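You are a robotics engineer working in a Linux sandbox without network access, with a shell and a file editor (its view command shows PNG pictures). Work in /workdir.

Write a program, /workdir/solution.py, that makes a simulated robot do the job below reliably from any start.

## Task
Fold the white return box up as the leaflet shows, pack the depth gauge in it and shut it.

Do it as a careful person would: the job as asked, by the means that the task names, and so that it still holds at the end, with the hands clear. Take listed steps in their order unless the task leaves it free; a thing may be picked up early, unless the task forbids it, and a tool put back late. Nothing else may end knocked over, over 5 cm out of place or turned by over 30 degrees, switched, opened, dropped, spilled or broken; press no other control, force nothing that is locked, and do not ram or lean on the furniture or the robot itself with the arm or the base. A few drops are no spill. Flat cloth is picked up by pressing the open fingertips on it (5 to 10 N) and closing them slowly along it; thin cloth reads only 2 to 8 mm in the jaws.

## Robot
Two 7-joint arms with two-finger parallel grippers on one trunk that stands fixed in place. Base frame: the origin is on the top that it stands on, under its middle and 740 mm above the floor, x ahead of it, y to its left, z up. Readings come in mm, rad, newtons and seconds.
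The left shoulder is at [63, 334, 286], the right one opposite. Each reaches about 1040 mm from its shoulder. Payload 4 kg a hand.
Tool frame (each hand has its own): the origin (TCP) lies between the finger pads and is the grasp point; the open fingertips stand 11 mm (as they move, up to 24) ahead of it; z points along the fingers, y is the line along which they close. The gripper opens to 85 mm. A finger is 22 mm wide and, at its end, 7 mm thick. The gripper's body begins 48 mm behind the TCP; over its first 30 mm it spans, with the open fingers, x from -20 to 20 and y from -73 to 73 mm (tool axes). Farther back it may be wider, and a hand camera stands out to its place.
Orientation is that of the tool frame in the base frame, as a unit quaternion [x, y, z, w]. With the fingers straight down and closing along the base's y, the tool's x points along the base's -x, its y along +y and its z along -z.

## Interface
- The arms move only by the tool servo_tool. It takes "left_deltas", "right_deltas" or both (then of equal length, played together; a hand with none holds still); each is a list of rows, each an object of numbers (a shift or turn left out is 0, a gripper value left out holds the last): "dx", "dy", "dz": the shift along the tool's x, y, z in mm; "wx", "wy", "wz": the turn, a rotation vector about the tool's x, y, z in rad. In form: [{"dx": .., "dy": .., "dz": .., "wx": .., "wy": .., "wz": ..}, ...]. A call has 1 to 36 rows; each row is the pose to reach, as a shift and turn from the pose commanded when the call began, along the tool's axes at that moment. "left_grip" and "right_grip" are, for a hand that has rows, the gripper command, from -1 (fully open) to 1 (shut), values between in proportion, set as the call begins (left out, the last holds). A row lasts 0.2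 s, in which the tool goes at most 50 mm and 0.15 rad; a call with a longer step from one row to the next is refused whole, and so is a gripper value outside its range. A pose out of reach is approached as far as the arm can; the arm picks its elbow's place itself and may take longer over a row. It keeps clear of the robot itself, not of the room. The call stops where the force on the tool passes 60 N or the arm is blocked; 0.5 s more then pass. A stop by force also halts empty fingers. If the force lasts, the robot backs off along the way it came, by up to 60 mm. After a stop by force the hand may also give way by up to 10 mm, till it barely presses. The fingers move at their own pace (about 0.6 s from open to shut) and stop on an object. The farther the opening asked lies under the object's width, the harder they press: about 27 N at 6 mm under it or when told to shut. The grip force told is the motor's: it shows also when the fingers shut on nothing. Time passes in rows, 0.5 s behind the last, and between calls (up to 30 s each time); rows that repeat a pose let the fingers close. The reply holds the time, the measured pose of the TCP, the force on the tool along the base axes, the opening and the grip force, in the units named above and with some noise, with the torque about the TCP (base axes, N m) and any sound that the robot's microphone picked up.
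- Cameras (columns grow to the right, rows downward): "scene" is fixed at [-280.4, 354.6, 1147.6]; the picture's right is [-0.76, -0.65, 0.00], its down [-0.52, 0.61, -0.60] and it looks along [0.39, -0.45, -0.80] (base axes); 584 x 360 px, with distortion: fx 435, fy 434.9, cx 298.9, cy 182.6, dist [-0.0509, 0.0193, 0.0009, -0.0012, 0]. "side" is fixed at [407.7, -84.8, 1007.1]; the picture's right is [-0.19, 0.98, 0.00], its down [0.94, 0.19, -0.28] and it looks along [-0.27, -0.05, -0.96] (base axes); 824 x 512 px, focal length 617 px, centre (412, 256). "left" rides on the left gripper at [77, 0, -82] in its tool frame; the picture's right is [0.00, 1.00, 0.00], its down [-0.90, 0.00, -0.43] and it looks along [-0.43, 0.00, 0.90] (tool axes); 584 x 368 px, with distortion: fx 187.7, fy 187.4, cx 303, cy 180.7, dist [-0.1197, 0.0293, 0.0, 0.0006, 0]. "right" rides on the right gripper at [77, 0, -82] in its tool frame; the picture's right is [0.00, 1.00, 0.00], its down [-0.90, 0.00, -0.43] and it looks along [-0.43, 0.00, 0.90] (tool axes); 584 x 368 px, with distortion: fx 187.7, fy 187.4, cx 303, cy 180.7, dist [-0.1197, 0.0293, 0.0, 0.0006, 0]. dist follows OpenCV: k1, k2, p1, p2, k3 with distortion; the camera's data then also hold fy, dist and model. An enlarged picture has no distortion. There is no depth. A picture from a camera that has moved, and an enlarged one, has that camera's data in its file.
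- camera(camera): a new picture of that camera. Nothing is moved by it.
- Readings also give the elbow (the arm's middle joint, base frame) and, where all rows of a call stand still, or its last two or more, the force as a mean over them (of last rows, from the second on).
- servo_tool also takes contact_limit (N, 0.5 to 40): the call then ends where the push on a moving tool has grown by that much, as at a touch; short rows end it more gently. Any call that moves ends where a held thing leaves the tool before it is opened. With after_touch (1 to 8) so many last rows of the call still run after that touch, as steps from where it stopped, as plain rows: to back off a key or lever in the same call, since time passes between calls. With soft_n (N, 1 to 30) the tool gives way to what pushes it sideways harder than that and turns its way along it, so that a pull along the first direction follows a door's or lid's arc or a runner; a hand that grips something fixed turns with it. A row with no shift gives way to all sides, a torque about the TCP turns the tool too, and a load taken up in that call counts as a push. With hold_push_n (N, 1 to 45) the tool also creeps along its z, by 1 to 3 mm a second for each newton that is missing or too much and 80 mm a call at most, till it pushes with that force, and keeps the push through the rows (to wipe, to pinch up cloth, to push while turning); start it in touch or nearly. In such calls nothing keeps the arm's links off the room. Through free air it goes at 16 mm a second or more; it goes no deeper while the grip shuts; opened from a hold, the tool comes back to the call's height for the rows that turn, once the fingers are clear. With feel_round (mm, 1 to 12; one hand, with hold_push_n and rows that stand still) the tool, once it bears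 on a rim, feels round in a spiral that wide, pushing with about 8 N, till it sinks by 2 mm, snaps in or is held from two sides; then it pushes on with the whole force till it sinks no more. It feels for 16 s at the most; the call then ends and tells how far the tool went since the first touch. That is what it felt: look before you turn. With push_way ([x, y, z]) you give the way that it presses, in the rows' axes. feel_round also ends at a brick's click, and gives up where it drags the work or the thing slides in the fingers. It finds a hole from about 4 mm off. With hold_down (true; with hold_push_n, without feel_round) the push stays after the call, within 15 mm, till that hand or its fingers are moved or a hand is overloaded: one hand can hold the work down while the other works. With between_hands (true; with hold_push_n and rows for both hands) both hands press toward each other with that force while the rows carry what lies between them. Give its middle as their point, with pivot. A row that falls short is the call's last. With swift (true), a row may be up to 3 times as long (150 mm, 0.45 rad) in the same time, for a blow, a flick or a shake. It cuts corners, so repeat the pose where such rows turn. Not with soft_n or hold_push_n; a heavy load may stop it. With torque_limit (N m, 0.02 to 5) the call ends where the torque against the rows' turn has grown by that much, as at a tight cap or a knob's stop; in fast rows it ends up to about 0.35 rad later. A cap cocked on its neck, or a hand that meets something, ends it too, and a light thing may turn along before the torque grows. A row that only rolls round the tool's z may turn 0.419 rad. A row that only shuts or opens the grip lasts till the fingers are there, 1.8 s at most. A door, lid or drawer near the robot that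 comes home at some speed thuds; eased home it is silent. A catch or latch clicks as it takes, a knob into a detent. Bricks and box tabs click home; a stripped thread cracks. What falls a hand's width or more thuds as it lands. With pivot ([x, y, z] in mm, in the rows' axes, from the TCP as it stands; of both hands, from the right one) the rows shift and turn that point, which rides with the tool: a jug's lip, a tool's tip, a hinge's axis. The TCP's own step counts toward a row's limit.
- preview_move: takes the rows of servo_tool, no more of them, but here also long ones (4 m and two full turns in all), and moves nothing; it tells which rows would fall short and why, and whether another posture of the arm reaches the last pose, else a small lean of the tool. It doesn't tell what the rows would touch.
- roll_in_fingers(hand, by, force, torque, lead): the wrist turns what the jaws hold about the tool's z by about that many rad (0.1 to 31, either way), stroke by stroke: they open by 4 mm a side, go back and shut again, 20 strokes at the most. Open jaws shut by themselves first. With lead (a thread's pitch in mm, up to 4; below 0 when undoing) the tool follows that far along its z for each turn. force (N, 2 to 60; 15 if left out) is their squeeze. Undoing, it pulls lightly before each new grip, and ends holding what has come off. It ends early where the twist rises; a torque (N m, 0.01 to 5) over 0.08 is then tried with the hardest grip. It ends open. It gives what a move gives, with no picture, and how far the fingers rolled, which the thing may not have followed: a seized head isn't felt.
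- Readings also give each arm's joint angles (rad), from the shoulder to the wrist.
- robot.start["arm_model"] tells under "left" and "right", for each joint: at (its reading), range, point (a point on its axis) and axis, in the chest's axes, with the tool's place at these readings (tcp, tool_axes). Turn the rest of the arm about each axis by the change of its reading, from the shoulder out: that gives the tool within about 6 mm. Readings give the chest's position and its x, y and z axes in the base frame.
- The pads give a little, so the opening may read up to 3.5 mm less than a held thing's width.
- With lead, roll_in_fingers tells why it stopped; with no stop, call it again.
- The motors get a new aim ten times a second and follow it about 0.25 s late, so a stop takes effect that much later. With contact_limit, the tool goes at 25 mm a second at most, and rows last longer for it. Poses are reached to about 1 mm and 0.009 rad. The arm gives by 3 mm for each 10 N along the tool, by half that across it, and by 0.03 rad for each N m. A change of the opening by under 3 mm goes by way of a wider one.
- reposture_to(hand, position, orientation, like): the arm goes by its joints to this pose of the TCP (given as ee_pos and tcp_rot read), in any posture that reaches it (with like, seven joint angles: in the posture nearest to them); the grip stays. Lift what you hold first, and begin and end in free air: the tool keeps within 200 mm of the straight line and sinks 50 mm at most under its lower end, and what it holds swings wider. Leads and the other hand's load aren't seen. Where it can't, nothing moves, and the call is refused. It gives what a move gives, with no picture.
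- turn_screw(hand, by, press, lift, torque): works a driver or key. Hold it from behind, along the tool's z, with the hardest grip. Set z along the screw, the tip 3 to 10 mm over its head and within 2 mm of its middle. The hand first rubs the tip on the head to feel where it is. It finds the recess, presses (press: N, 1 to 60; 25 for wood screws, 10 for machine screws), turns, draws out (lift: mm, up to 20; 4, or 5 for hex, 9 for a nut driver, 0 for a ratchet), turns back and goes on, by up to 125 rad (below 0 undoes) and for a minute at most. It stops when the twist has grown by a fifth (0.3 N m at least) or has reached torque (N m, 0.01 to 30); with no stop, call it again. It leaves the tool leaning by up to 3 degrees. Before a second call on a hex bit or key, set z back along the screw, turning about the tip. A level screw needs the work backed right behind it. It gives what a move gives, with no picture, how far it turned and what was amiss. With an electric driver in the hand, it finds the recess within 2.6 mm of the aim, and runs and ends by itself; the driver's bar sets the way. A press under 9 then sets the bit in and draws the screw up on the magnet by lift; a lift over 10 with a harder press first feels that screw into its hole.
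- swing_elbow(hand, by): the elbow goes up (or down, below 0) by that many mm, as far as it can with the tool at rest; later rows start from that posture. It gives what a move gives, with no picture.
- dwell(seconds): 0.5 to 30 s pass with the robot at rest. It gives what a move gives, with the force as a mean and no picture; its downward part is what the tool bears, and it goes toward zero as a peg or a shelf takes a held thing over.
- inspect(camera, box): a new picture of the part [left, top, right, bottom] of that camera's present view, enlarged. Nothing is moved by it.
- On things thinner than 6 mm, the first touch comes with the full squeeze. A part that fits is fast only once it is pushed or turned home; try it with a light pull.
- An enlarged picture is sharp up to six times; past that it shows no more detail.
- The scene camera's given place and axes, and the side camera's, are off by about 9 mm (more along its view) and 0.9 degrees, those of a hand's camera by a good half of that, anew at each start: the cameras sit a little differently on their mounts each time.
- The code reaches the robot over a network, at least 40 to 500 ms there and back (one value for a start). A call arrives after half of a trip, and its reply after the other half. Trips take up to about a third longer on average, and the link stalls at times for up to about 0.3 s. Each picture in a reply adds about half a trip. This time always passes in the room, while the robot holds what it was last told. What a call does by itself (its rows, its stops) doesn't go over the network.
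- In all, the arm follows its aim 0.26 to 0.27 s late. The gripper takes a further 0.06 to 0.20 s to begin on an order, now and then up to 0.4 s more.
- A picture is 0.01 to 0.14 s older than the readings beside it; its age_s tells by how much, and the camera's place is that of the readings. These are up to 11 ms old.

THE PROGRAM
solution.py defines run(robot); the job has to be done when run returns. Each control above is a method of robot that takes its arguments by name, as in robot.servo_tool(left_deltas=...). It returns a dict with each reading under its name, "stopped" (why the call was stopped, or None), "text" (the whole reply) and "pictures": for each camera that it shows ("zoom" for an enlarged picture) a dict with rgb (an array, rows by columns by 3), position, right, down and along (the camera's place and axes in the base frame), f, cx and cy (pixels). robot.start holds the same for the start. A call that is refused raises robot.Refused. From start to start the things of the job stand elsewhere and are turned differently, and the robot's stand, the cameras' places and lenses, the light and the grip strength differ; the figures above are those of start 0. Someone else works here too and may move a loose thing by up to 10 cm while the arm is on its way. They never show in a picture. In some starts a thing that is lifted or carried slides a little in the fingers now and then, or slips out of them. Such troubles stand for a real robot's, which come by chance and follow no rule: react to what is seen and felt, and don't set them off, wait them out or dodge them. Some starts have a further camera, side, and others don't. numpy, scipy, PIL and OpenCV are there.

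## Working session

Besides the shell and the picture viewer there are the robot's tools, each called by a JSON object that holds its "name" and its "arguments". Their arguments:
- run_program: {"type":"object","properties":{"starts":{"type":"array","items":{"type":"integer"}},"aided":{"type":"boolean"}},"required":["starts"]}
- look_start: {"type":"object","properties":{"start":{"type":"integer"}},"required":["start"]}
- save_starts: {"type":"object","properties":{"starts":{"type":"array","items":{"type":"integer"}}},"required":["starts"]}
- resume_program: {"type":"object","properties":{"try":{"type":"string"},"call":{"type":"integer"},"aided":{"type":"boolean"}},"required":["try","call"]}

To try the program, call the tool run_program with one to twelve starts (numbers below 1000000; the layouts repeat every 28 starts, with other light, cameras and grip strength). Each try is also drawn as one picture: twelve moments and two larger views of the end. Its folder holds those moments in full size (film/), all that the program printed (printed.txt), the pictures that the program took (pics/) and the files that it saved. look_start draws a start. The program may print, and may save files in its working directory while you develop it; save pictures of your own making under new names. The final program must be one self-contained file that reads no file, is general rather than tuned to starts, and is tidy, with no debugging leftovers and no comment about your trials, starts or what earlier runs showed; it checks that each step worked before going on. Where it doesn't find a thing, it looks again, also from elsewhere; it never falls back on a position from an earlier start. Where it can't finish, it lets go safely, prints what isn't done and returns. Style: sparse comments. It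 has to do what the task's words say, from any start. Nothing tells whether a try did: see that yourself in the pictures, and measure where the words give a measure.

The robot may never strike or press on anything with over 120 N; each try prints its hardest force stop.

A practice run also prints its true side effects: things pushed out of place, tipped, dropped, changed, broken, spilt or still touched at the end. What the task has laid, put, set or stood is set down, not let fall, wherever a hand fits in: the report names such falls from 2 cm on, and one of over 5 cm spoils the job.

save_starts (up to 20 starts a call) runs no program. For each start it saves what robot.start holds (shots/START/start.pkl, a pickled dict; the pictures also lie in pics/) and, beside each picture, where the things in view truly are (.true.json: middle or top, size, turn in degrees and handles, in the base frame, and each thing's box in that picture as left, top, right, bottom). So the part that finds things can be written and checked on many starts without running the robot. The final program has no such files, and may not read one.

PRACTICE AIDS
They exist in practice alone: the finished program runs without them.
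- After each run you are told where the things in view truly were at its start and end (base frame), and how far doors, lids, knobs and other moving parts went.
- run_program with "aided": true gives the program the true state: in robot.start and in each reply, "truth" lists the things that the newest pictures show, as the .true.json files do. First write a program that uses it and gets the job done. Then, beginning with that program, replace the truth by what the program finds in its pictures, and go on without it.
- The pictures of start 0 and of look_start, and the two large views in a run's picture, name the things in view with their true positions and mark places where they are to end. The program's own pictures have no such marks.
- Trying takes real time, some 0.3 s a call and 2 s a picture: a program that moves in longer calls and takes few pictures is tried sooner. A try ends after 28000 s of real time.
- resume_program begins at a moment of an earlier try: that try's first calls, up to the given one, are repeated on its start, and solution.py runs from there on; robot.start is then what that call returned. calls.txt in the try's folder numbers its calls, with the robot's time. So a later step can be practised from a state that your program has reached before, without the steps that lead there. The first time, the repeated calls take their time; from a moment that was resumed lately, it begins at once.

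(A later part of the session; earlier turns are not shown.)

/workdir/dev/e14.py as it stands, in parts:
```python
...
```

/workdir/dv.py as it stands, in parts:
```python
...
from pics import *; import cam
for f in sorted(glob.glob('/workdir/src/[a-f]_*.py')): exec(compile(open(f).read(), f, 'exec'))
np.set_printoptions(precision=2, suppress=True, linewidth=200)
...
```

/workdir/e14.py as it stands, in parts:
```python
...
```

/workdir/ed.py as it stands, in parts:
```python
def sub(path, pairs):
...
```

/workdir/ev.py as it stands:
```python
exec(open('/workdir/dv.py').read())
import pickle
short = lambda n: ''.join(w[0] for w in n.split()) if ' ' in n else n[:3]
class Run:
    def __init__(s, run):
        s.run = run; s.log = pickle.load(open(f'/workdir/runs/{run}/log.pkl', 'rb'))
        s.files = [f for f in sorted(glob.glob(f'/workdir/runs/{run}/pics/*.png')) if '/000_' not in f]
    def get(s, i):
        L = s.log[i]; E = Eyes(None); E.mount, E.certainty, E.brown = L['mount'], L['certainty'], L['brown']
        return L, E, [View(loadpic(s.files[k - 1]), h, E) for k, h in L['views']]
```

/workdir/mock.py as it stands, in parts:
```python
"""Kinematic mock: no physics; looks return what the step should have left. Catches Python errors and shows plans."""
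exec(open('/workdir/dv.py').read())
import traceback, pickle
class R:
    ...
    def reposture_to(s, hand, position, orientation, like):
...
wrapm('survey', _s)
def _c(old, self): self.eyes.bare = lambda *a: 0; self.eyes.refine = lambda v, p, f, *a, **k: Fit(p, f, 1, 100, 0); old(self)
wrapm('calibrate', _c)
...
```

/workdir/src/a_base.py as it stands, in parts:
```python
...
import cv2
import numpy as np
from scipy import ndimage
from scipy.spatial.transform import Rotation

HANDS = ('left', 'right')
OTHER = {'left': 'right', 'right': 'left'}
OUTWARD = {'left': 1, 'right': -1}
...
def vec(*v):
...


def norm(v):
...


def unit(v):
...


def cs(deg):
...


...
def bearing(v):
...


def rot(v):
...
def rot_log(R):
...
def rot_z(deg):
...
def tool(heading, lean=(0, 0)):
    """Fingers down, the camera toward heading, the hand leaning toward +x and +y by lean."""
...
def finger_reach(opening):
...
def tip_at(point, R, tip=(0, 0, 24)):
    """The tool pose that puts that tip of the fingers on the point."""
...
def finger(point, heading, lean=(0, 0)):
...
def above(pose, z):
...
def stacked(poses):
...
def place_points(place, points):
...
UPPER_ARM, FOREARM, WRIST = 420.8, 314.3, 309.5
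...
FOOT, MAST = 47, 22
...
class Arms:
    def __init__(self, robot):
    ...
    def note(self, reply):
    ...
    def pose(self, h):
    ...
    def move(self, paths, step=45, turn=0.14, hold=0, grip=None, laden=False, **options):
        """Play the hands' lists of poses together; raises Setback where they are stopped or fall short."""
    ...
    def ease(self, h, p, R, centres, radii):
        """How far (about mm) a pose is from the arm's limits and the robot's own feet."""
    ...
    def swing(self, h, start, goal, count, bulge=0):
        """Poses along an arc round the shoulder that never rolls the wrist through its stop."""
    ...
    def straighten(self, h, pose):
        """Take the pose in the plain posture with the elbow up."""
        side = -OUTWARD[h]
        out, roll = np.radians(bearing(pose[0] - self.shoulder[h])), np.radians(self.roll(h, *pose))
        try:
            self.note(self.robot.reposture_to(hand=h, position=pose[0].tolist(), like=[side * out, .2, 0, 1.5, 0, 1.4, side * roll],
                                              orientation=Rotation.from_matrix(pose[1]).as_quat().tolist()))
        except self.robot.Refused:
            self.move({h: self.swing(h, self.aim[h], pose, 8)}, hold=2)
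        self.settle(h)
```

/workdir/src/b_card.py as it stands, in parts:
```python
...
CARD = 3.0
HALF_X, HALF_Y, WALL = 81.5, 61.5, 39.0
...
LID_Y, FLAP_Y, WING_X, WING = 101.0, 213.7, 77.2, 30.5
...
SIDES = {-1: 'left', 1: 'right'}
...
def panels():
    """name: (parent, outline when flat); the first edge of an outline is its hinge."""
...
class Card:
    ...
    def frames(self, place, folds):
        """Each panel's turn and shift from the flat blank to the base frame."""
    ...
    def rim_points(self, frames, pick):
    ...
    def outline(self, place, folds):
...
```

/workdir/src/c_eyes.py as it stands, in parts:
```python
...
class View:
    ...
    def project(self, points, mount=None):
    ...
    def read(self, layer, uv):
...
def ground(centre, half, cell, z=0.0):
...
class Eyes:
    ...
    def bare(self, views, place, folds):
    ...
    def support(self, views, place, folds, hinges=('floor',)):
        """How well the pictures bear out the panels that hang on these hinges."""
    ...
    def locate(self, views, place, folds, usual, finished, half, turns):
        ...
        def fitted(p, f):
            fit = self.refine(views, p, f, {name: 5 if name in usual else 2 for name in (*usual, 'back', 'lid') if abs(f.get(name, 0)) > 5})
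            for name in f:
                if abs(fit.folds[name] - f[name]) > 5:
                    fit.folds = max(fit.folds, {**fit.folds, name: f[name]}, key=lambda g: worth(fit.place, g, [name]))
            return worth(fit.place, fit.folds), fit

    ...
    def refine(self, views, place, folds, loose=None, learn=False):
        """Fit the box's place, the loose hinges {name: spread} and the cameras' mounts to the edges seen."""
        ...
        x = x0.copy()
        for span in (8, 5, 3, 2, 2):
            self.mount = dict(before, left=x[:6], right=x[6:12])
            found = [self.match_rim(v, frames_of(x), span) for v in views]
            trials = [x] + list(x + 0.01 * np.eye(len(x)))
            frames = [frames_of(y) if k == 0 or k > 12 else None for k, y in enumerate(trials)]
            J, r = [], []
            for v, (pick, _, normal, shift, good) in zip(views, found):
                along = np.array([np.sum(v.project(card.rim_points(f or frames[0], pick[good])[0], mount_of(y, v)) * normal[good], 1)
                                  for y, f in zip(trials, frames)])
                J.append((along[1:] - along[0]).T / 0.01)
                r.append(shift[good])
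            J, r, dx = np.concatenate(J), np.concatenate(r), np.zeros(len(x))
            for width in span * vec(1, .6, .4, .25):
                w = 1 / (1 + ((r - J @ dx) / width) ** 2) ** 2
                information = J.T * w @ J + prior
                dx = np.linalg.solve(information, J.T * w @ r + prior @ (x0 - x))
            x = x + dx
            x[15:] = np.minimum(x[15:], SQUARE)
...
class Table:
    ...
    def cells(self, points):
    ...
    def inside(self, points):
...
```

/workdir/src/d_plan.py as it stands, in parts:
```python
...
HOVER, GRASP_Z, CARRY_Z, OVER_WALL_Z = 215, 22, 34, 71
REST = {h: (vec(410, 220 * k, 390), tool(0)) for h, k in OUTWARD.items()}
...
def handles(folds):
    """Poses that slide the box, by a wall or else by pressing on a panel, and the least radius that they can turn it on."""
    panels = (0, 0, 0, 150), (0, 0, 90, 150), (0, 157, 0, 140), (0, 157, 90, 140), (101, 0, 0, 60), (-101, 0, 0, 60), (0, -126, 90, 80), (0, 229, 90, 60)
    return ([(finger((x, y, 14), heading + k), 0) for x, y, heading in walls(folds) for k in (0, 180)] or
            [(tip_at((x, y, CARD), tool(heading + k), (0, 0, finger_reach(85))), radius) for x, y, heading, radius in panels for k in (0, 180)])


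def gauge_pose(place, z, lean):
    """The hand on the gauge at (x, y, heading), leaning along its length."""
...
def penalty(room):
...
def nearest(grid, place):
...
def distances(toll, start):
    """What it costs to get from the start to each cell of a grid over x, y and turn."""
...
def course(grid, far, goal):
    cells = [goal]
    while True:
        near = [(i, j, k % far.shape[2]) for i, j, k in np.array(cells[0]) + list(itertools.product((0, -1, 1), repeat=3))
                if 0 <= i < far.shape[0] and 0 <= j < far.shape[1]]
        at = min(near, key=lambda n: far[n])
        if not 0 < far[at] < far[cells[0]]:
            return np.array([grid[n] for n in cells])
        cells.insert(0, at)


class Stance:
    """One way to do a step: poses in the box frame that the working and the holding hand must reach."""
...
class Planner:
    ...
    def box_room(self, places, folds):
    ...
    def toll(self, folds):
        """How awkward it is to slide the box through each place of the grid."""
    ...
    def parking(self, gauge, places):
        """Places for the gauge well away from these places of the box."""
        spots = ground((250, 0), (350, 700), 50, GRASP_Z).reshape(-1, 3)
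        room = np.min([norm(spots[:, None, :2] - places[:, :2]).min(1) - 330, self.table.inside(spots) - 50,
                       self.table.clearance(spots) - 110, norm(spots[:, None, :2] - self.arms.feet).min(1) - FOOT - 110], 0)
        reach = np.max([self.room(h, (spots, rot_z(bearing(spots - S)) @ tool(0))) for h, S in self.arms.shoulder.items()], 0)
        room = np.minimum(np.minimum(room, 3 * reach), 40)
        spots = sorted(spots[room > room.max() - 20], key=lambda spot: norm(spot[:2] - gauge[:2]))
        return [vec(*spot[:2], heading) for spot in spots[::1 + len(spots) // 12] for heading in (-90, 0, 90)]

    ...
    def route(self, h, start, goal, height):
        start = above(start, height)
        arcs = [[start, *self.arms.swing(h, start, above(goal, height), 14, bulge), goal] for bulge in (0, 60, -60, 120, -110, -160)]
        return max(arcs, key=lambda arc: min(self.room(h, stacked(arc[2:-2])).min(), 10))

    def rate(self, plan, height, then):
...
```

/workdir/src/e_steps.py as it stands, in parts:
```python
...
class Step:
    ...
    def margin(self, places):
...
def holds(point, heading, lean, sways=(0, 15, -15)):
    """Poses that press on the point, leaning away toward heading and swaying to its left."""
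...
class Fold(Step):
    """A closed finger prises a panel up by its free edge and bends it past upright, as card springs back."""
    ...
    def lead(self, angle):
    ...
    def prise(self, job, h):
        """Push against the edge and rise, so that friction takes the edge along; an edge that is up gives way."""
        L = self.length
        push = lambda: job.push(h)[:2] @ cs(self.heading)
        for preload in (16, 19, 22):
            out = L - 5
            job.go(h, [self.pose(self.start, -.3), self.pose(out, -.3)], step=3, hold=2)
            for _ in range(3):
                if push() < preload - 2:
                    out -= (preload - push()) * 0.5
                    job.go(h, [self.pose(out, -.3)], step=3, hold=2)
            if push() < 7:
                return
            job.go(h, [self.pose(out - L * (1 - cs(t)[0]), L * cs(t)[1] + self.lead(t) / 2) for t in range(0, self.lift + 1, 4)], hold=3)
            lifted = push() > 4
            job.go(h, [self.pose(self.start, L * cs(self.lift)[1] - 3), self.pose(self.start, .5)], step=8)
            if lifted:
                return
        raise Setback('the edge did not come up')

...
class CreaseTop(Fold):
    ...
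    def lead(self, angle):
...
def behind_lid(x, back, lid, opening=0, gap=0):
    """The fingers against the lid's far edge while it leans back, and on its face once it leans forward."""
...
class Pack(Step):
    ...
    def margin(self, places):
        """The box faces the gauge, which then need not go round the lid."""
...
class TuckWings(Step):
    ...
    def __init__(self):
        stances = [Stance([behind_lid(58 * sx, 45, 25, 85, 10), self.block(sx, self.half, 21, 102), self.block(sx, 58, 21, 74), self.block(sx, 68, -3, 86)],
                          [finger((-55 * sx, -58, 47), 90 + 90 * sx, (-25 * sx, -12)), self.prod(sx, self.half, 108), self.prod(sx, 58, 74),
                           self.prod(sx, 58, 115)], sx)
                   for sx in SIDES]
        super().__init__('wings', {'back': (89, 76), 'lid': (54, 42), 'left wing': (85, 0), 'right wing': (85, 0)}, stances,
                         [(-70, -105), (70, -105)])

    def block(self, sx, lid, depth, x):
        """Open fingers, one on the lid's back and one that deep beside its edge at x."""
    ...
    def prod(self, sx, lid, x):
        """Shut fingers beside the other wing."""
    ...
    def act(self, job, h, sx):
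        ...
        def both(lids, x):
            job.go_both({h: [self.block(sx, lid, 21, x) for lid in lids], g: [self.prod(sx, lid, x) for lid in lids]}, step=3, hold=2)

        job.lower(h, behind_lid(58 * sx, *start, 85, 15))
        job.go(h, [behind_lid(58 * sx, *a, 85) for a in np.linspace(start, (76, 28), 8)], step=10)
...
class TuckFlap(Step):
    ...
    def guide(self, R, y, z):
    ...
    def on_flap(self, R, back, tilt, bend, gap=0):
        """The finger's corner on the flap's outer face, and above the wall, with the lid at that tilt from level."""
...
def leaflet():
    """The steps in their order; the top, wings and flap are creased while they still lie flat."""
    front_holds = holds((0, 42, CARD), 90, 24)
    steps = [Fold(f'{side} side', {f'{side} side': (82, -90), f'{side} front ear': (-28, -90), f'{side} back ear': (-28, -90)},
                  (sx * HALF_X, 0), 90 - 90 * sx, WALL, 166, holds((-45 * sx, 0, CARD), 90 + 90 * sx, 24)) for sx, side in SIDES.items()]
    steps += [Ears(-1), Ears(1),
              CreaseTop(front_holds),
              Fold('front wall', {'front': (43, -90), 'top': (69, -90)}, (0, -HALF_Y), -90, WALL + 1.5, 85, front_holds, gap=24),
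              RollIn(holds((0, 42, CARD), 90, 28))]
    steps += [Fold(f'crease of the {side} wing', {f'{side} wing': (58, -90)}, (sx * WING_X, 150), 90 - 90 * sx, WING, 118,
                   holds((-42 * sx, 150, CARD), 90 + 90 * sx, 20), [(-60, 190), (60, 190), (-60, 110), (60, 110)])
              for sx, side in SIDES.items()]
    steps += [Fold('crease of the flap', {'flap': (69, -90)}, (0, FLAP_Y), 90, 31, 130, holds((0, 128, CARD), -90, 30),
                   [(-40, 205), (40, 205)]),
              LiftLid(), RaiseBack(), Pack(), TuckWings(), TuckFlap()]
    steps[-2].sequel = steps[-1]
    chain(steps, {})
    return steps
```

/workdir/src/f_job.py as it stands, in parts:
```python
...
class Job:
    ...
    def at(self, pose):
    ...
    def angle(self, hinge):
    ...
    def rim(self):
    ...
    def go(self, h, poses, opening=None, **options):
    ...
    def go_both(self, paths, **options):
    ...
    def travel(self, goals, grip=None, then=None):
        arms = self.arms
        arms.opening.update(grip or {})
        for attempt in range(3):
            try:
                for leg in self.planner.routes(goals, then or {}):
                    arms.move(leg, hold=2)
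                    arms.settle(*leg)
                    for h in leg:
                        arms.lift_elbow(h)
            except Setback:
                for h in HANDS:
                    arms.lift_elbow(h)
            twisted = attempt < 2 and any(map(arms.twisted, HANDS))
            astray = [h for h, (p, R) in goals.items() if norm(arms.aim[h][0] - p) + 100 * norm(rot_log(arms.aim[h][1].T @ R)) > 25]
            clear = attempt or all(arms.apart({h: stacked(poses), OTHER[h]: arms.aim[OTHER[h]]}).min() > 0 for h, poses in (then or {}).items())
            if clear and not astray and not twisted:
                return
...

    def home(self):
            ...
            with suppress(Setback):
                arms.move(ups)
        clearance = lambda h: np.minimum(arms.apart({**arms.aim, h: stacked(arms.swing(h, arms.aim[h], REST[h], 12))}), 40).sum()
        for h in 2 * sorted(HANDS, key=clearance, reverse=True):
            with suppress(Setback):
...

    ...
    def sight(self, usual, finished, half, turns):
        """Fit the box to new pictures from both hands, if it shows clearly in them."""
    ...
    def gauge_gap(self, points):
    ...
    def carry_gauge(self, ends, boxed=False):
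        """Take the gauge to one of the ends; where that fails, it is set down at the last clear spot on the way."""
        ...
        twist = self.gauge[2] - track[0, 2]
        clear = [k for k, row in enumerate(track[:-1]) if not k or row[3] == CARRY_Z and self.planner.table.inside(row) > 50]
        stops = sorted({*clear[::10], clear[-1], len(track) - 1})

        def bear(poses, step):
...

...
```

```bash
cd /workdir && sed -i 's/Fit(p, f, 1, 100, 0)/Fit(p, f, 1, 100)/' mock.py && cat > /tmp/p6.py <<'EOF'
def lines(path, new):
    L = open('/workdir/src/' + path).read().split('\n')
    for n, text in new.items():
        L[n - 1] = None if text is None else text.strip('\n')
    open('/workdir/src/' + path, 'w').write('\n'.join(l for l in L if l is not None))

lines('a_base.py', {
215: '''
        up = unit(vec(0, 0, 1) - u * u[..., 2:])
        elbow = S + u * along + up * np.sqrt(np.maximum(UPPER_ARM ** 2 - along ** 2, 0))''',
216: '''
        links = [a + (b - a) * t for a, b in ((wrist, elbow), (elbow, S)) for t in (.25, .5, .75, 1)]''',
249: '''
        roll = abs(self.roll(h, p, R))
        return np.min([span - 252, 710 - span, 2.5 * (113 - bend), 1.5 * (172 - roll), pillars.min(-1)], 0)''',
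270: '''
            spot = S[:2] + (r + bulge * np.sin(np.pi * t)) * vec(*cs(a))
            poses.append((vec(*spot, z), rot(vec(lx, ly, 0)) @ tool(heading)))''',
278: '''
            self.note(self.robot.reposture_to(hand=h, position=pose[0].tolist(),
                                              like=[side * out, .2, 0, 1.5, 0, 1.4, side * roll],''',
})
lines('b_card.py', {
37: '''
            mirrored = [(sx * x, y) for x, y in outline]
            table[f'{side} {name}'] = f'{side} side' if parent == 'side' else parent, mirrored''',
65: '''
        children = [name for name, (parent, _) in self.panels.items() if parent == hinge]
        return sum(map(self.hanging_on, children), [self.names.index(hinge)])''',
})
lines('c_eyes.py', {
138: '''
        """The best fit near the place. The hinges in usual most likely have those angles, if their step finished."""''',
143: '''
            doubt = np.sum(np.minimum(misses, 20) / 2 + misses / 16) * (1 if finished else .4)
            return self.support(views, p, f, hinges) - doubt''',
153: '''
            bent = [name for name in (*usual, 'back', 'lid') if abs(f.get(name, 0)) > 5]
            fit = self.refine(views, p, f, {name: 5 if name in usual else 2 for name in bent})''',
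191: '''
        pale, hue = (sliding_window_view(view.read(a, lines), 17, 1) for a in (view.pale, view.hue))''',
216: '''
                along = np.array([np.sum(v.project(card.rim_points(f or frames[0], pick[good])[0], mount_of(y, v))
                                         * normal[good], 1) for y, f in zip(trials, frames)])''',
217: None,
})
lines('d_plan.py', {
16: '''
    """Poses that slide the box, by a wall or else by pressing on it, and the least radius that they turn it on."""''',
17: '''
    spots = ((0, 0, 0, 150), (0, 0, 90, 150), (0, 157, 0, 140), (0, 157, 90, 140),
             (101, 0, 0, 60), (-101, 0, 0, 60), (0, -126, 90, 80), (0, 229, 90, 60))''',
19: '''
            [(tip_at((x, y, CARD), tool(heading + k), (0, 0, finger_reach(85))), radius)
             for x, y, heading, radius in spots for k in (0, 180)])''',
37: '''
    strides = norm(ground((0, 0), (1, 1), 1)[:, :, None] + np.outer((-1, 0, 1), (0, 0, 1)))
    far = np.full(toll.shape, np.inf)''',
48: '''
        near = [(i, j, k % far.shape[2])
                for i, j, k in np.array(cells[0]) + list(itertools.product((0, -1, 1), repeat=3))''',
74: '''
        clearance = (self.table.clearance(centres[..., :12, :]) - radii[:12]).min(-1)
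        return np.minimum(self.arms.ease(h, *pose, centres, radii), clearance)

    def reach(self, h, spots):
        """The room with the fingers down on these spots and the camera outward."""
        return self.room(h, (spots, rot_z(bearing(spots - self.arms.shoulder[h])) @ tool(0)))''',
94: '''
        borne = self.table.inside(place_points(places, step.borne)).min(-1)
        base = np.minimum(np.minimum(base, step.margin(places)), borne)''',
165: '''
            tightest = min(self.box_room(np.r_[[place], places[:k + 1]], folds).min(), 10)
            loss = tightest - self.box_room(line, folds).min()''',
169: '''
                worth = k + 2 * min(room, 5) + min(room, 40) / 50 - 2 * max(0, loss - 4) - max(0, slip) / 4
                options.append((worth, h, handle, line))''',
187: '''
        """A low way for the gauge to the best of the ends: the hand, its lean, and (x, y, heading, z) along it."""''',
195: '''
            far = distances(risk + penalty(np.minimum(free, self.reach(h, spots))), nearest(spots, gauge))''',
204: '''
                    poses = stacked([gauge_pose(p, z, lean) for p, z in (*zip(track, heights), (end, HOVER))])''',
214: '''
                       self.table.clearance(spots) - 110,
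                       norm(spots[:, None, :2] - self.arms.feet).min(1) - FOOT - 110], 0)''',
215: '''
        reach = np.max([self.reach(h, spots) for h in HANDS], 0)''',
225: '''
            apart = self.arms.apart({h: stacked([pose]), OTHER[h]: others}).min()
            room = min(2 * self.room(h, pose), apart, 70)''',
231: '''
        arcs = [[start, *self.arms.swing(h, start, above(goal, height), 14, bulge), goal]
                for bulge in (0, 60, -60, 120, -110, -160)]''',
235: '''
        """For goals reached one after another: the cost, how much the arms would overlap, and the moves."""''',
})
lines('e_steps.py', {
70: '''
            job.go(h, [self.pose(out - L * (1 - cs(t)[0]), L * cs(t)[1] + self.lead(t) / 2)
                       for t in range(0, self.lift + 1, 4)], hold=3)''',
140: '''
        middle = 0, y + c * opening / 2, z + s * opening / 2
        return tip_at(middle, tool(heading, (0, -lean)), (0, 0, finger_reach(opening)))''',
197: '''
    point = x, max(face[1], edge[1]) + gap, min(face[2], edge[2] - 23.5)
    return tip_at(point, tool(90), (-11, 0, finger_reach(opening)))''',
235: '''
        release = [behind_lid(0, *a) for a in np.linspace((90, 35), (45, 22), 5)]
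        job.go(h, release + [behind_lid(0, 40, 20, gap=10)], step=12)''',
255: '''
        spot = place_points(job.place, vec((0, -5, 0)))[0, :2]
        job.carry_gauge([vec(*spot, job.place[2] + turn) for turn in (0, 180)], boxed=True)''',
272: '''
        stances = [Stance([behind_lid(58 * sx, 45, 25, 85, 10), self.block(sx, self.half, 21, 102),
                           self.block(sx, 58, 21, 74), self.block(sx, 68, -3, 86)],''',
273: '''
                          [finger((-55 * sx, -58, 47), 90 + 90 * sx, (-25 * sx, -12)), self.prod(sx, self.half, 108),''',
274: '''
                           self.prod(sx, 58, 74), self.prod(sx, 58, 115)], sx)''',
276: '''
        super().__init__('wings', {'back': (89, 76), 'lid': (54, 42), 'left wing': (85, 0), 'right wing': (85, 0)},''',
277: '''
                         stances, [(-70, -105), (70, -105)])''',
295: '''
            job.go_both({h: [self.block(sx, lid, 21, x) for lid in lids], g: [self.prod(sx, lid, x) for lid in lids]},
                        step=3, hold=2)''',
299: '''
        job.go(h, [self.block(sx, *where, 102) for where in ((half - 8, 0), (half, 0), (half, 21))], step=6, hold=2)''',
358: '''
        bending = [self.on_flap(R, job.angle('back'), tilt, b) for b in np.linspace(bend, 95, 4)]
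        job.go(g, bending + [self.guide(R, -47, 53)], step=3, hold=2)''',
391: '''
    steps = [Fold(f'{side} side',
                  {f'{side} side': (82, -90), f'{side} front ear': (-28, -90), f'{side} back ear': (-28, -90)},''',
392: '''
                  (sx * HALF_X, 0), 90 - 90 * sx, WALL, 166, holds((-45 * sx, 0, CARD), 90 + 90 * sx, 24))
             for sx, side in SIDES.items()]''',
395: '''
              Fold('front wall', {'front': (43, -90), 'top': (69, -90)}, (0, -HALF_Y), -90, WALL + 1.5, 85,
                   front_holds, gap=24),''',
397: '''
    steps += [Fold(f'crease of the {side} wing', {f'{side} wing': (58, -90)},
                   (sx * WING_X, 150), 90 - 90 * sx, WING, 118,''',
})
lines('f_job.py', {
67: '''
            astray = [h for h, (p, R) in goals.items()
                      if norm(arms.aim[h][0] - p) + 100 * norm(rot_log(arms.aim[h][1].T @ R)) > 25]''',
68: '''
            clear = attempt or all(arms.apart({**arms.aim, h: stacked(poses)}).min() > 0
                                   for h, poses in (then or {}).items())''',
87: '''

        def clearance(h):
            way = stacked(arms.swing(h, arms.aim[h], REST[h], 12))
            return np.minimum(arms.apart({**arms.aim, h: way}), 40).sum()
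@@''',
111: '''
            goals = {h: (vec(x, 220 * k, 390), tool(heading * k)) for h, k in OUTWARD.items()}
            arms.move({h: arms.swing(h, arms.aim[h], goals[h], 8) for h in HANDS}, hold=2)''',
156: '''
        seen = self.sight({}, True, 40, range(-15, 16, 3))
        if not seen and self.eyes.bare(self.views, self.place, self.folds) > 0.15:''',
160: '''
        """Find the box and the gauge again and measure the hinges in usual; tells whether a hand moved for it."""''',
203: '''
        """Come down over the gauge in stages, looking at each, and grip its long sides; gives the grasp's place."""''',
234: '''
        clear = [k for k, row in enumerate(track[:-1])
                 if not k or row[3] == CARRY_Z and self.planner.table.inside(row) > 50]''',
257: '''
                    miss = self.at(over_floor)[0][:2] - track[b, :2]
                    track[a:, :2] += np.linspace(0, 3, b + 1 - a).clip(0, 1)[:, None] * miss''',
306: '''
        passing = place_points(line, self.card.outline(vec(0, 0, 0), self.folds))
        if self.gauge_gap(passing) < min(0, self.gauge_gap(self.rim()) - 8):''',
})
import sys; sys.path.insert(0, '/workdir')
from ed import sub
sub('src/f_job.py', [("\n@@\n", "\n\n"), ("arms.move(ups)\n        def", "arms.move(ups)\n\n        def")])
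sub('src/a_base.py', [("import numpy as np\n", "import numpy as np\nfrom numpy.lib.stride_tricks import sliding_window_view\n")])
sub('src/c_eyes.py', [("""                    fit.folds = max(fit.folds, {**fit.folds, name: f[name]}, key=lambda g: worth(fit.place, g, [name]))
""", """                    either = fit.folds, {**fit.folds, name: f[name]}
                    fit = fit._replace(folds=max(either, key=lambda g: worth(fit.place, g, [name])))
""")])
EOF
python3 /tmp/p6.py && bash mk.sh && awk 'length > 120 {print FILENAME":"FNR":"$0}' src/[a-f]_*.py; diff <(cat src_bak8/[a-f]_*.py) <(cat src/[a-f]_*.py) | grep -c '^[<>]'; timeout 200 python3 mock.py 9 2>&1 | tail -3; python3 e14.py 079_start72 2>&1 | tail -18
```

```text
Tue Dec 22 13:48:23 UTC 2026
194
The box is folded, packed and shut.
9 G[250,-550,90] >[300,0,90] 0r 1l 2r 3l >[260,120,10] >[260,140,0] 4r 5r 6r >[140,60,-90] 7r 8l 9l >[240,180,-40] 10l 11l 12r G[237,176,140] >[260,40,-20] 13l 14l | sim 873 cpu 24
Traceback (most recent call last):
  File "/workdir/e14.py", line 5, in <module>
    run, looks = spec.split(':'); r = Run(run)
    ^^^^^^^^^^
ValueError: not enough values to unpack (expected 2, got 1)
```

```bash
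cd /workdir && python3 e14.py 079_start72: 2>&1 | tail -18 | cut -c1-110; cat src/[a-f]_*.py > solution.py && python3 -c "import solution" && cp solution.py final_v1.py && grep -n "truth\|pickle\|open(\|start [0-9]" solution.py; grep -n "print(" solution.py; grep -n "#" solution.py | cut -c1-140; rm -rf runs/076_*/pics runs/077_*/pics; df -h /workdir | tail -1
```

```text
start72 3  [ 0.5 -1.1  0.4] sh 0.66 b 0.02 lbe -32/-32 ls 81/82 lfe -32/-32 1s 
start72 8  [ 0.3 -1.4  0.4] sh 0.52 b 0.00 rbe -21/-20 rfe -21/-20 rs 79/80 1s 
start72 11  [ 1.2 -0.6  0.3] sh 0.57 b 0.00 rbe 83/81 rfe 79/80 1s 
start72 16  [-0.4 -0.4 -0.4] sh 0.64 b 0.01 lbe 79/81 lfe 92/82 1s <<<
start72 25  [ 0.9 -0.5  0.5] sh 0.40 b 0.01 top 65/75 2s <<<
start72 28  [ 0.7 -0.8 -0.4] sh 0.48 b 0.01 fro 44/45 top 67/65 3s 
start72 31  [ 1.7 -1.1 -0.1] sh 0.69 b 0.01 fro 92/89 top 82/80 inn 96/99 1s 
start72 34  [ 0.  -0.9 -0.4] sh 0.65 b 0.02 lw 58/62 1s 
start72 37  [ 0.1 -0.9  0. ] sh 0.60 b 0.01 rw 0/5 1s 
start72 40  [-0.3 -1.  -0.3] sh 0.63 b 0.01 rw 52/55 0s 
start72 47  [ 1.3 -0.7 -0. ] sh 0.59 b 0.02 fla 66/68 1s 
start72 50  [ 0.8 -3.6  0.4] sh 0.51 b 0.03 bac 23/24 lid 0/-0 1s 
start72 53  [ 3.1 -3.2  0.5] sh 0.40 b 0.03 bac 48/47 lid 15/21 2s 
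start72 67  [ 1.1 -1.7 -0.3] sh 0.57 b 0.01 lw 85/85 bac 90/90 lid 54/53 rw 85/85 1s 
start72 70  [-2.2  1.1 -0.5] sh 0.69 b 0.01 bac 92/91 lid 91/90 fla 88/90 1s 
1783:                print(f'{step.name}: {why}')
1811:        print('The box is folded, packed and shut.')
1814:        print(f'Stopped: {why}. Not done: {", ".join(step.name for step in steps)}.')
30:# ---------------------------------------------------------------- geometry
124:# ---------------------------------------------------------------- arms
197:                # Card that slips from between the fingers ends a call too, and relaxes both arms.
290:# ---------------------------------------------------------------- the card
299:SQUARE = 96  # no hinge stays bent farther than this
392:# ---------------------------------------------------------------- seeing
670:        # A wall may stand close behind the side that the things are on.
675:        # The leaflet leans back from its front edge.
693:# ---------------------------------------------------------------- planning
972:# ---------------------------------------------------------------- the steps
978:    sequel = None  # a step that has to follow without the box being moved
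1276:        # A light touch on each wing keeps the box from creeping once it is no longer held down.
1389:# ---------------------------------------------------------------- the job
1399:    # ---- moving in the box frame
1496:    # ---- looking
1577:    # ---- the gauge
1694:    # ---- the box
/dev/vda        252G  4.2G   77G   6% /
```

{"name": "run_program", "arguments": {"starts": [115,118,123,129,131,132,133,134,135,136,138,139]}}

```text
start 115: the program ran to its end; ended at 1086 s after 495 calls; force stops 0; side effects: none; picture: runs/080_start115/film.png
truly, at the start (base frame, mm): white return box middle [154.0, -41.0, 2.0], turned -177.0 degrees; depth gauge middle [156.0, 148.0, 10.0], turned 3.0 degrees; white return box inside top [154.0, -42.0, 3.0], turned -177.0 degrees; white return box left back ear middle [258.0, -117.0, 2.0], turned to 0.0 degrees (shut 90.0, open 0.0); white return box left lid wing middle [252.0, -196.0, 2.0], turned to 0.0 degrees (shut 90.0, open 0.0); white return box left side middle [255.0, -36.0, 2.0], turned to 0.0 degrees (shut 90.0, open 0.0); white return box left front ear middle [251.0, 46.0, 2.0], turned to -0.0 degrees (shut 90.0, open 0.0); white return box back wall middle [157.0, -122.0, 2.0], turned to -0.0 degrees (shut 90.0, open 0.0); white return box inner wall middle [148.0, 86.0, 2.0], turned to 0.0 degrees (shut 90.0, open 0.0); white return box lid middle [161.0, -198.0, 2.0], turned to -0.0 degrees (shut 90.0, open 0.0); white return box wall top middle [149.0, 63.0, 2.0], turned to -0.0 degrees (shut 90.0, open 0.0)
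truly, at the end (base frame, mm): white return box middle [257.0, 37.0, 2.0], turned -21.0 degrees; depth gauge middle [254.0, 33.0, 13.0], turned -22.0 degrees; white return box inside top [257.0, 38.0, 3.0], turned -21.0 degrees; white return box lid middle [259.0, 41.0, 39.0], turned to 91.4 degrees (shut 90.0, open 0.0); white return box wall top middle [236.0, -18.0, 41.0], turned to 82.9 degrees (shut 90.0, open 0.0); white return box lid flap middle [239.0, -11.0, 22.0], turned to 89.0 degrees (shut 90.0, open 0.0); white return box inner wall middle [238.0, -14.0, 22.0], turned to 96.0 degrees (shut 90.0, open 0.0); white return box back wall middle [279.0, 94.0, 21.0], turned to 90.5 degrees (shut 90.0, open 0.0); white return box left lid wing middle [185.0, 67.0, 24.0], turned to 87.0 degrees (shut 90.0, open 0.0); white return box front wall middle [235.0, -21.0, 21.0], turned to 89.2 degrees (shut 90.0, open 0.0); white return box right lid wing middle [331.0, 12.0, 24.0], turned to 87.0 degrees (shut 90.0, open 0.0); white return box left back ear middle [222.0, 112.0, 21.0], turned to 89.8 degrees (shut 90.0, open 0.0); white return box left side middle [180.0, 66.0, 21.0], turned to 89.1 degrees (shut 90.0, open 0.0); white return box right back ear middle [333.0, 70.0, 21.0], turned to 89.8 degrees (shut 90.0, open 0.0); white return box left front ear middle [182.0, 3.0, 21.0], turned to 89.5 degrees (shut 90.0, open 0.0); white return box right side middle [333.0, 8.0, 21.0], turned to 89.1 degrees (shut 90.0, open 0.0)
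truly, parts that move: white return box left back ear turns from 90 (shut) to 0 (open) degrees: 0 at the start, -72.5 to 146.8 on the way, 89.8 at the end; white return box left lid wing turns from 90 (shut) to 0 (open) degrees: 0 at the start, 0 to 114.3 on the way, 87 at the end; white return box left side turns from 90 (shut) to 0 (open) degrees: 0 at the start, 0 to 159.1 on the way, 89.1 at the end; white return box left front ear turns from 90 (shut) to 0 (open) degrees: -0 at the start, -72.5 to 149.2 on the way, 89.5 at the end; white return box back wall turns from 90 (shut) to 0 (open) degrees: -0 at the start, -0.2 to 90.7 on the way, 90.5 at the end; white return box inner wall turns from 90 (shut) to 0 (open) degrees: 0 at the start, 0 to 107.3 on the way, 96 at the end; white return box lid turns from 90 (shut) to 0 (open) degrees: -0 at the start, -0.3 to 91.4 on the way, 91.4 at the end; white return box wall top turns from 90 (shut) to 0 (open) degrees: -0 at the start, -0 to 140.4 on the way, 82.9 at the end
The box is folded, packed and shut.

start 118: the program ran to its end; ended at 974 s after 499 calls; force stops 0; side effects: none; picture: runs/080_start118/film.png
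truly, at the start (base frame, mm): white return box middle [269.0, -367.0, 2.0], turned -42.0 degrees; depth gauge middle [458.0, -470.0, 10.0], turned -96.0 degrees; white return box inside top [270.0, -366.0, 3.0], turned -42.0 degrees; leaflet middle [589.0, -150.0, 133.0], turned -39.0 degrees; white return box left lid wing middle [307.0, -188.0, 2.0], turned to 0.0 degrees (shut 90.0, open 0.0); white return box lid flap middle [421.0, -196.0, 2.0], turned to 0.0 degrees (shut 90.0, open 0.0); white return box lid middle [373.0, -250.0, 2.0], turned to -0.0 degrees (shut 90.0, open 0.0); white return box right side middle [344.0, -435.0, 2.0], turned to 0.0 degrees (shut 90.0, open 0.0); white return box right front ear middle [289.0, -496.0, 2.0], turned to -0.0 degrees (shut 90.0, open 0.0); white return box left back ear middle [247.0, -240.0, 2.0], turned to 0.0 degrees (shut 90.0, open 0.0); white return box right back ear middle [398.0, -374.0, 2.0], turned to 0.0 degrees (shut 90.0, open 0.0); white return box back wall middle [323.0, -307.0, 2.0], turned to -0.0 degrees (shut 90.0, open 0.0); white return box right lid wing middle [443.0, -309.0, 2.0], turned to 0.0 degrees (shut 90.0, open 0.0); white return box front wall middle [215.0, -428.0, 2.0], turned to -0.0 degrees (shut 90.0, open 0.0); white return box wall top middle [200.0, -445.0, 2.0], turned to -0.0 degrees (shut 90.0, open 0.0); white return box inner wall middle [185.0, -462.0, 2.0], turned to 0.0 degrees (shut 90.0, open 0.0)
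truly, at the end (base frame, mm): white return box middle [386.0, -405.0, 2.0], turned 140.0 degrees; depth gauge middle [389.0, -400.0, 13.0], turned 140.0 degrees; white return box inside top [385.0, -406.0, 3.0], turned 140.0 degrees; white return box lid middle [383.0, -408.0, 38.0], turned to 92.0 degrees (shut 90.0, open 0.0); white return box wall top middle [423.0, -360.0, 41.0], turned to 82.8 degrees (shut 90.0, open 0.0); white return box inner wall middle [421.0, -363.0, 22.0], turned to 96.0 degrees (shut 90.0, open 0.0); white return box lid flap middle [419.0, -365.0, 20.0], turned to 88.4 degrees (shut 90.0, open 0.0); white return box back wall middle [346.0, -452.0, 21.0], turned to 90.6 degrees (shut 90.0, open 0.0); white return box front wall middle [425.0, -357.0, 21.0], turned to 89.3 degrees (shut 90.0, open 0.0); white return box right lid wing middle [324.0, -357.0, 24.0], turned to 87.0 degrees (shut 90.0, open 0.0); white return box left lid wing middle [444.0, -457.0, 24.0], turned to 87.1 degrees (shut 90.0, open 0.0); white return box right side middle [323.0, -352.0, 21.0], turned to 89.2 degrees (shut 90.0, open 0.0); white return box right front ear middle [379.0, -323.0, 21.0], turned to 89.5 degrees (shut 90.0, open 0.0); white return box left front ear middle [467.0, -397.0, 21.0], turned to 89.5 degrees (shut 90.0, open 0.0); white return box left side middle [448.0, -457.0, 21.0], turned to 89.3 degrees (shut 90.0, open 0.0); white return box right back ear middle [303.0, -411.0, 21.0], turned to 90.0 degrees (shut 90.0, open 0.0)
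truly, parts that move: white return box left lid wing turns from 90 (shut) to 0 (open) degrees: 0 at the start, 0 to 109.1 on the way, 87.1 at the end; white return box lid flap turns from 90 (shut) to 0 (open) degrees: 0 at the start, 0 to 124.6 on the way, 88.4 at the end; white return box lid turns from 90 (shut) to 0 (open) degrees: -0 at the start, -0.3 to 92 on the way, 92 at the end; white return box right side turns from 90 (shut) to 0 (open) degrees: 0 at the start, 0 to 154.7 on the way, 89.2 at the end; white return box right front ear turns from 90 (shut) to 0 (open) degrees: -0 at the start, -56.2 to 149.4 on the way, 89.5 at the end; white return box left back ear turns from 90 (shut) to 0 (open) degrees: 0 at the start, -64.1 to 147.2 on the way, 90 at the end; white return box right back ear turns from 90 (shut) to 0 (open) degrees: 0 at the start, -56.1 to 149.1 on the way, 90 at the end; white return box back wall turns from 90 (shut) to 0 (open) degrees: -0 at the start, -0.2 to 90.7 on the way, 90.6 at the end
left side: the gauge has slid in the fingers and touches the table
The box is folded, packed and shut.

start 123: the program ran to its end; ended at 1654 s after 746 calls; force stops 0; side effects: none; picture: runs/080_start123/film.png
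truly, at the start (base frame, mm): white return box middle [240.0, -339.0, 2.0], turned -57.0 degrees; depth gauge middle [477.0, -412.0, 10.0], turned 79.0 degrees; white return box inside top [242.0, -338.0, 3.0], turned -57.0 degrees; leaflet middle [531.0, -110.0, 133.0], turned -44.0 degrees; white return box left lid wing middle [323.0, -174.0, 2.0], turned to 0.0 degrees (shut 90.0, open 0.0); white return box right back ear middle [363.0, -378.0, 2.0], turned to 0.0 degrees (shut 90.0, open 0.0); white return box right lid wing middle [424.0, -327.0, 2.0], turned to 0.0 degrees (shut 90.0, open 0.0); white return box right side middle [296.0, -423.0, 2.0], turned to 0.0 degrees (shut 90.0, open 0.0); white return box lid flap middle [431.0, -212.0, 2.0], turned to 0.0 degrees (shut 90.0, open 0.0); white return box left back ear middle [252.0, -210.0, 2.0], turned to 0.0 degrees (shut 90.0, open 0.0); white return box lid middle [371.0, -252.0, 2.0], turned to -0.0 degrees (shut 90.0, open 0.0); white return box back wall middle [308.0, -294.0, 2.0], turned to -0.0 degrees (shut 90.0, open 0.0); white return box right front ear middle [227.0, -468.0, 2.0], turned to -0.0 degrees (shut 90.0, open 0.0); white return box left side middle [184.0, -254.0, 2.0], turned to 0.0 degrees (shut 90.0, open 0.0); white return box front wall middle [172.0, -383.0, 2.0], turned to -0.0 degrees (shut 90.0, open 0.0); white return box wall top middle [153.0, -396.0, 2.0], turned to -0.0 degrees (shut 90.0, open 0.0)
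truly, at the end (base frame, mm): white return box middle [367.0, -262.0, 2.0], turned 70.0 degrees; depth gauge middle [368.0, -260.0, 13.0], turned 71.0 degrees; white return box inside top [366.0, -262.0, 3.0], turned 70.0 degrees; white return box lid middle [363.0, -261.0, 40.0], turned to 90.0 degrees (shut 90.0, open 0.0); white return box wall top middle [422.0, -282.0, 41.0], turned to 85.4 degrees (shut 90.0, open 0.0); white return box lid flap middle [416.0, -280.0, 24.0], turned to 90.3 degrees (shut 90.0, open 0.0); white return box back wall middle [309.0, -241.0, 21.0], turned to 90.6 degrees (shut 90.0, open 0.0); white return box inner wall middle [419.0, -281.0, 22.0], turned to 93.5 degrees (shut 90.0, open 0.0); white return box right lid wing middle [392.0, -188.0, 26.0], turned to 86.9 degrees (shut 90.0, open 0.0); white return box left lid wing middle [338.0, -334.0, 26.0], turned to 86.9 degrees (shut 90.0, open 0.0); white return box front wall middle [425.0, -283.0, 21.0], turned to 89.2 degrees (shut 90.0, open 0.0); white return box right back ear middle [333.0, -186.0, 21.0], turned to 90.0 degrees (shut 90.0, open 0.0); white return box left back ear middle [292.0, -298.0, 21.0], turned to 90.0 degrees (shut 90.0, open 0.0); white return box right side middle [395.0, -185.0, 21.0], turned to 88.9 degrees (shut 90.0, open 0.0); white return box left side middle [339.0, -339.0, 21.0], turned to 88.9 degrees (shut 90.0, open 0.0); white return box right front ear middle [442.0, -228.0, 21.0], turned to 89.5 degrees (shut 90.0, open 0.0)
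truly, parts that move: white return box left lid wing turns from 90 (shut) to 0 (open) degrees: 0 at the start, 0 to 113 on the way, 86.9 at the end; white return box right back ear turns from 90 (shut) to 0 (open) degrees: 0 at the start, -56.6 to 146.8 on the way, 90 at the end; white return box right lid wing turns from 90 (shut) to 0 (open) degrees: 0 at the start, 0 to 110.4 on the way, 86.9 at the end; white return box right side turns from 90 (shut) to 0 (open) degrees: 0 at the start, 0 to 154.7 on the way, 88.9 at the end; white return box lid flap turns from 90 (shut) to 0 (open) degrees: 0 at the start, -0.1 to 127.3 on the way, 90.3 at the end; white return box left back ear turns from 90 (shut) to 0 (open) degrees: 0 at the start, -34.3 to 149.4 on the way, 90 at the end; white return box lid turns from 90 (shut) to 0 (open) degrees: -0 at the start, -1.4 to 90 on the way, 90 at the end; white return box back wall turns from 90 (shut) to 0 (open) degrees: -0 at the start, -0.4 to 90.7 on the way, 90.6 at the end
left side: the box could not be brought to a good place
depth gauge: stopped in row 11 (right hand): the held thing left the tool; the commanded pose is now the measured one
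The box is folded, packed and shut.

start 129: the program ran to its end; ended at 1048 s after 494 calls; force stops 0; side effects: none; picture: runs/080_start129/film.png
truly, at the start (base frame, mm): white return box middle [173.0, -65.0, 2.0], turned 143.0 degrees; depth gauge middle [131.0, 129.0, 10.0], turned 55.0 degrees; white return box inside top [172.0, -66.0, 3.0], turned 143.0 degrees; white return box left front ear middle [303.0, -60.0, 2.0], turned to -0.0 degrees (shut 90.0, open 0.0); white return box left side middle [254.0, -126.0, 2.0], turned to 0.0 degrees (shut 90.0, open 0.0); white return box inner wall middle [250.0, 36.0, 2.0], turned to 0.0 degrees (shut 90.0, open 0.0); white return box wall top middle [236.0, 18.0, 2.0], turned to -0.0 degrees (shut 90.0, open 0.0); white return box left back ear middle [205.0, -190.0, 2.0], turned to 0.0 degrees (shut 90.0, open 0.0); white return box front wall middle [222.0, 0.0, 2.0], turned to -0.0 degrees (shut 90.0, open 0.0); white return box right front ear middle [143.0, 62.0, 2.0], turned to -0.0 degrees (shut 90.0, open 0.0); white return box left lid wing middle [149.0, -247.0, 2.0], turned to 0.0 degrees (shut 90.0, open 0.0); white return box back wall middle [124.0, -130.0, 2.0], turned to -0.0 degrees (shut 90.0, open 0.0); white return box lid middle [78.0, -190.0, 2.0], turned to -0.0 degrees (shut 90.0, open 0.0); white return box right side middle [92.0, -4.0, 2.0], turned to 0.0 degrees (shut 90.0, open 0.0)
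truly, at the end (base frame, mm): white return box middle [260.0, 37.0, 2.0], turned -22.0 degrees; depth gauge middle [262.0, 36.0, 13.0], turned -23.0 degrees; white return box inside top [261.0, 38.0, 3.0], turned -22.0 degrees; white return box lid middle [262.0, 41.0, 38.0], turned to 91.9 degrees (shut 90.0, open 0.0); white return box wall top middle [238.0, -18.0, 41.0], turned to 83.4 degrees (shut 90.0, open 0.0); white return box inner wall middle [240.0, -14.0, 22.0], turned to 95.5 degrees (shut 90.0, open 0.0); white return box lid flap middle [241.0, -11.0, 20.0], turned to 88.4 degrees (shut 90.0, open 0.0); white return box back wall middle [283.0, 94.0, 21.0], turned to 90.6 degrees (shut 90.0, open 0.0); white return box front wall middle [237.0, -21.0, 21.0], turned to 89.2 degrees (shut 90.0, open 0.0); white return box right lid wing middle [333.0, 11.0, 24.0], turned to 87.1 degrees (shut 90.0, open 0.0); white return box left lid wing middle [189.0, 68.0, 24.0], turned to 87.0 degrees (shut 90.0, open 0.0); white return box right side middle [336.0, 7.0, 21.0], turned to 89.6 degrees (shut 90.0, open 0.0); white return box left side middle [184.0, 67.0, 21.0], turned to 89.2 degrees (shut 90.0, open 0.0); white return box left back ear middle [226.0, 113.0, 21.0], turned to 90.0 degrees (shut 90.0, open 0.0); white return box left front ear middle [185.0, 4.0, 21.0], turned to 89.5 degrees (shut 90.0, open 0.0); white return box right back ear middle [337.0, 69.0, 21.0], turned to 90.0 degrees (shut 90.0, open 0.0)
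truly, parts that move: white return box left front ear turns from 90 (shut) to 0 (open) degrees: -0 at the start, -62.3 to 150.7 on the way, 89.5 at the end; white return box left side turns from 90 (shut) to 0 (open) degrees: 0 at the start, 0 to 156.3 on the way, 89.2 at the end; white return box inner wall turns from 90 (shut) to 0 (open) degrees: 0 at the start, 0 to 115.2 on the way, 95.5 at the end; white return box wall top turns from 90 (shut) to 0 (open) degrees: -0 at the start, -0.1 to 140.3 on the way, 83.4 at the end; white return box left back ear turns from 90 (shut) to 0 (open) degrees: 0 at the start, -62.2 to 149 on the way, 90 at the end; white return box front wall turns from 90 (shut) to 0 (open) degrees: -0 at the start, -0.1 to 90.7 on the way, 89.2 at the end; white return box right front ear turns from 90 (shut) to 0 (open) degrees: -0 at the start, -73.3 to 149.3 on the way, 89.5 at the end; white return box left lid wing turns from 90 (shut) to 0 (open) degrees: 0 at the start, -0.1 to 119.1 on the way, 87 at the end
left side: the gauge has slid in the fingers and touches the table
The box is folded, packed and shut.

start 131: the program ran to its end; ended at 952 s after 432 calls; force stops 0; side effects: none; picture: runs/080_start131/film.png
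truly, at the start (base frame, mm): white return box middle [159.0, -108.0, 2.0], turned 52.0 degrees; depth gauge middle [152.0, 104.0, 10.0], turned -115.0 degrees; white return box inside top [158.0, -107.0, 3.0], turned 52.0 degrees; white return box right front ear middle [286.0, -79.0, 2.0], turned to -0.0 degrees (shut 90.0, open 0.0); white return box right side middle [221.0, -28.0, 2.0], turned to 0.0 degrees (shut 90.0, open 0.0); white return box right back ear middle [158.0, 21.0, 2.0], turned to 0.0 degrees (shut 90.0, open 0.0); white return box inner wall middle [259.0, -186.0, 2.0], turned to 0.0 degrees (shut 90.0, open 0.0); white return box wall top middle [241.0, -172.0, 2.0], turned to -0.0 degrees (shut 90.0, open 0.0); white return box front wall middle [223.0, -158.0, 2.0], turned to -0.0 degrees (shut 90.0, open 0.0); white return box right lid wing middle [90.0, 63.0, 2.0], turned to 0.0 degrees (shut 90.0, open 0.0); white return box back wall middle [95.0, -57.0, 2.0], turned to -0.0 degrees (shut 90.0, open 0.0); white return box left front ear middle [161.0, -238.0, 2.0], turned to -0.0 degrees (shut 90.0, open 0.0)
truly, at the end (base frame, mm): white return box middle [294.0, -4.0, 2.0], turned -11.0 degrees; depth gauge middle [293.0, -10.0, 13.0], turned 169.0 degrees; white return box inside top [294.0, -3.0, 3.0], turned -11.0 degrees; white return box lid middle [295.0, 0.0, 38.0], turned to 92.1 degrees (shut 90.0, open 0.0); white return box wall top middle [283.0, -62.0, 41.0], turned to 85.9 degrees (shut 90.0, open 0.0); white return box back wall middle [305.0, 56.0, 21.0], turned to 90.6 degrees (shut 90.0, open 0.0); white return box inner wall middle [284.0, -58.0, 22.0], turned to 93.0 degrees (shut 90.0, open 0.0);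 white return box lid flap middle [285.0, -55.0, 20.0], turned to 88.2 degrees (shut 90.0, open 0.0); white return box right lid wing middle [371.0, -16.0, 24.0], turned to 87.0 degrees (shut 90.0, open 0.0); white return box front wall middle [283.0, -65.0, 21.0], turned to 89.2 degrees (shut 90.0, open 0.0); white return box left lid wing middle [218.0, 13.0, 24.0], turned to 87.0 degrees (shut 90.0, open 0.0); white return box right back ear middle [363.0, 42.0, 21.0], turned to 90.0 degrees (shut 90.0, open 0.0); white return box left back ear middle [246.0, 64.0, 21.0], turned to 90.0 degrees (shut 90.0, open 0.0); white return box right side middle [374.0, -19.0, 21.0], turned to 89.3 degrees (shut 90.0, open 0.0); white return box left side middle [214.0, 11.0, 21.0], turned to 89.3 degrees (shut 90.0, open 0.0); white return box right front ear middle [340.0, -72.0, 21.0], turned to 89.5 degrees (shut 90.0, open 0.0)
truly, parts that move: white return box right front ear turns from 90 (shut) to 0 (open) degrees: -0 at the start, -70.9 to 145.9 on the way, 89.5 at the end; white return box right side turns from 90 (shut) to 0 (open) degrees: 0 at the start, 0 to 158.6 on the way, 89.3 at the end; white return box right back ear turns from 90 (shut) to 0 (open) degrees: 0 at the start, -70.8 to 151.1 on the way, 90 at the end; white return box inner wall turns from 90 (shut) to 0 (open) degrees: 0 at the start, 0 to 109.5 on the way, 93 at the end; white return box wall top turns from 90 (shut) to 0 (open) degrees: -0 at the start, -0 to 139.9 on the way, 85.9 at the end; white return box front wall turns from 90 (shut) to 0 (open) degrees: -0 at the start, -0 to 90.7 on the way, 89.2 at the end; white return box right lid wing turns from 90 (shut) to 0 (open) degrees: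 0 at the start, 0 to 112.9 on the way, 87 at the end; white return box back wall turns from 90 (shut) to 0 (open) degrees: -0 at the start, -0.2 to 90.7 on the way, 90.6 at the end
The box is folded, packed and shut.

start 132: the program ran to its end; ended at 878 s after 445 calls; force stops 0; side effects: none; picture: runs/080_start132/film.png
truly, at the start (base frame, mm): white return box middle [494.0, 324.0, 2.0], turned 138.0 degrees; depth gauge middle [735.0, 380.0, 10.0], turned 127.0 degrees; white return box inside top [492.0, 323.0, 3.0], turned 138.0 degrees; leaflet middle [299.0, 518.0, 133.0], turned 27.0 degrees; white return box lid flap middle [340.0, 154.0, 2.0], turned to 0.0 degrees (shut 90.0, open 0.0); white return box left lid wing middle [455.0, 144.0, 2.0], turned to 0.0 degrees (shut 90.0, open 0.0); white return box lid middle [388.0, 207.0, 2.0], turned to -0.0 degrees (shut 90.0, open 0.0); white return box right front ear middle [474.0, 453.0, 2.0], turned to -0.0 degrees (shut 90.0, open 0.0); white return box left back ear middle [515.0, 197.0, 2.0], turned to 0.0 degrees (shut 90.0, open 0.0); white return box right side middle [418.0, 392.0, 2.0], turned to 0.0 degrees (shut 90.0, open 0.0); white return box right lid wing middle [319.0, 266.0, 2.0], turned to 0.0 degrees (shut 90.0, open 0.0); white return box back wall middle [439.0, 264.0, 2.0], turned to -0.0 degrees (shut 90.0, open 0.0); white return box inner wall middle [578.0, 418.0, 2.0], turned to 0.0 degrees (shut 90.0, open 0.0); white return box wall top middle [563.0, 401.0, 2.0], turned to -0.0 degrees (shut 90.0, open 0.0); white return box front wall middle [548.0, 384.0, 2.0], turned to -0.0 degrees (shut 90.0, open 0.0); white return box right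 back ear middle [365.0, 332.0, 2.0], turned to 0.0 degrees (shut 90.0, open 0.0)
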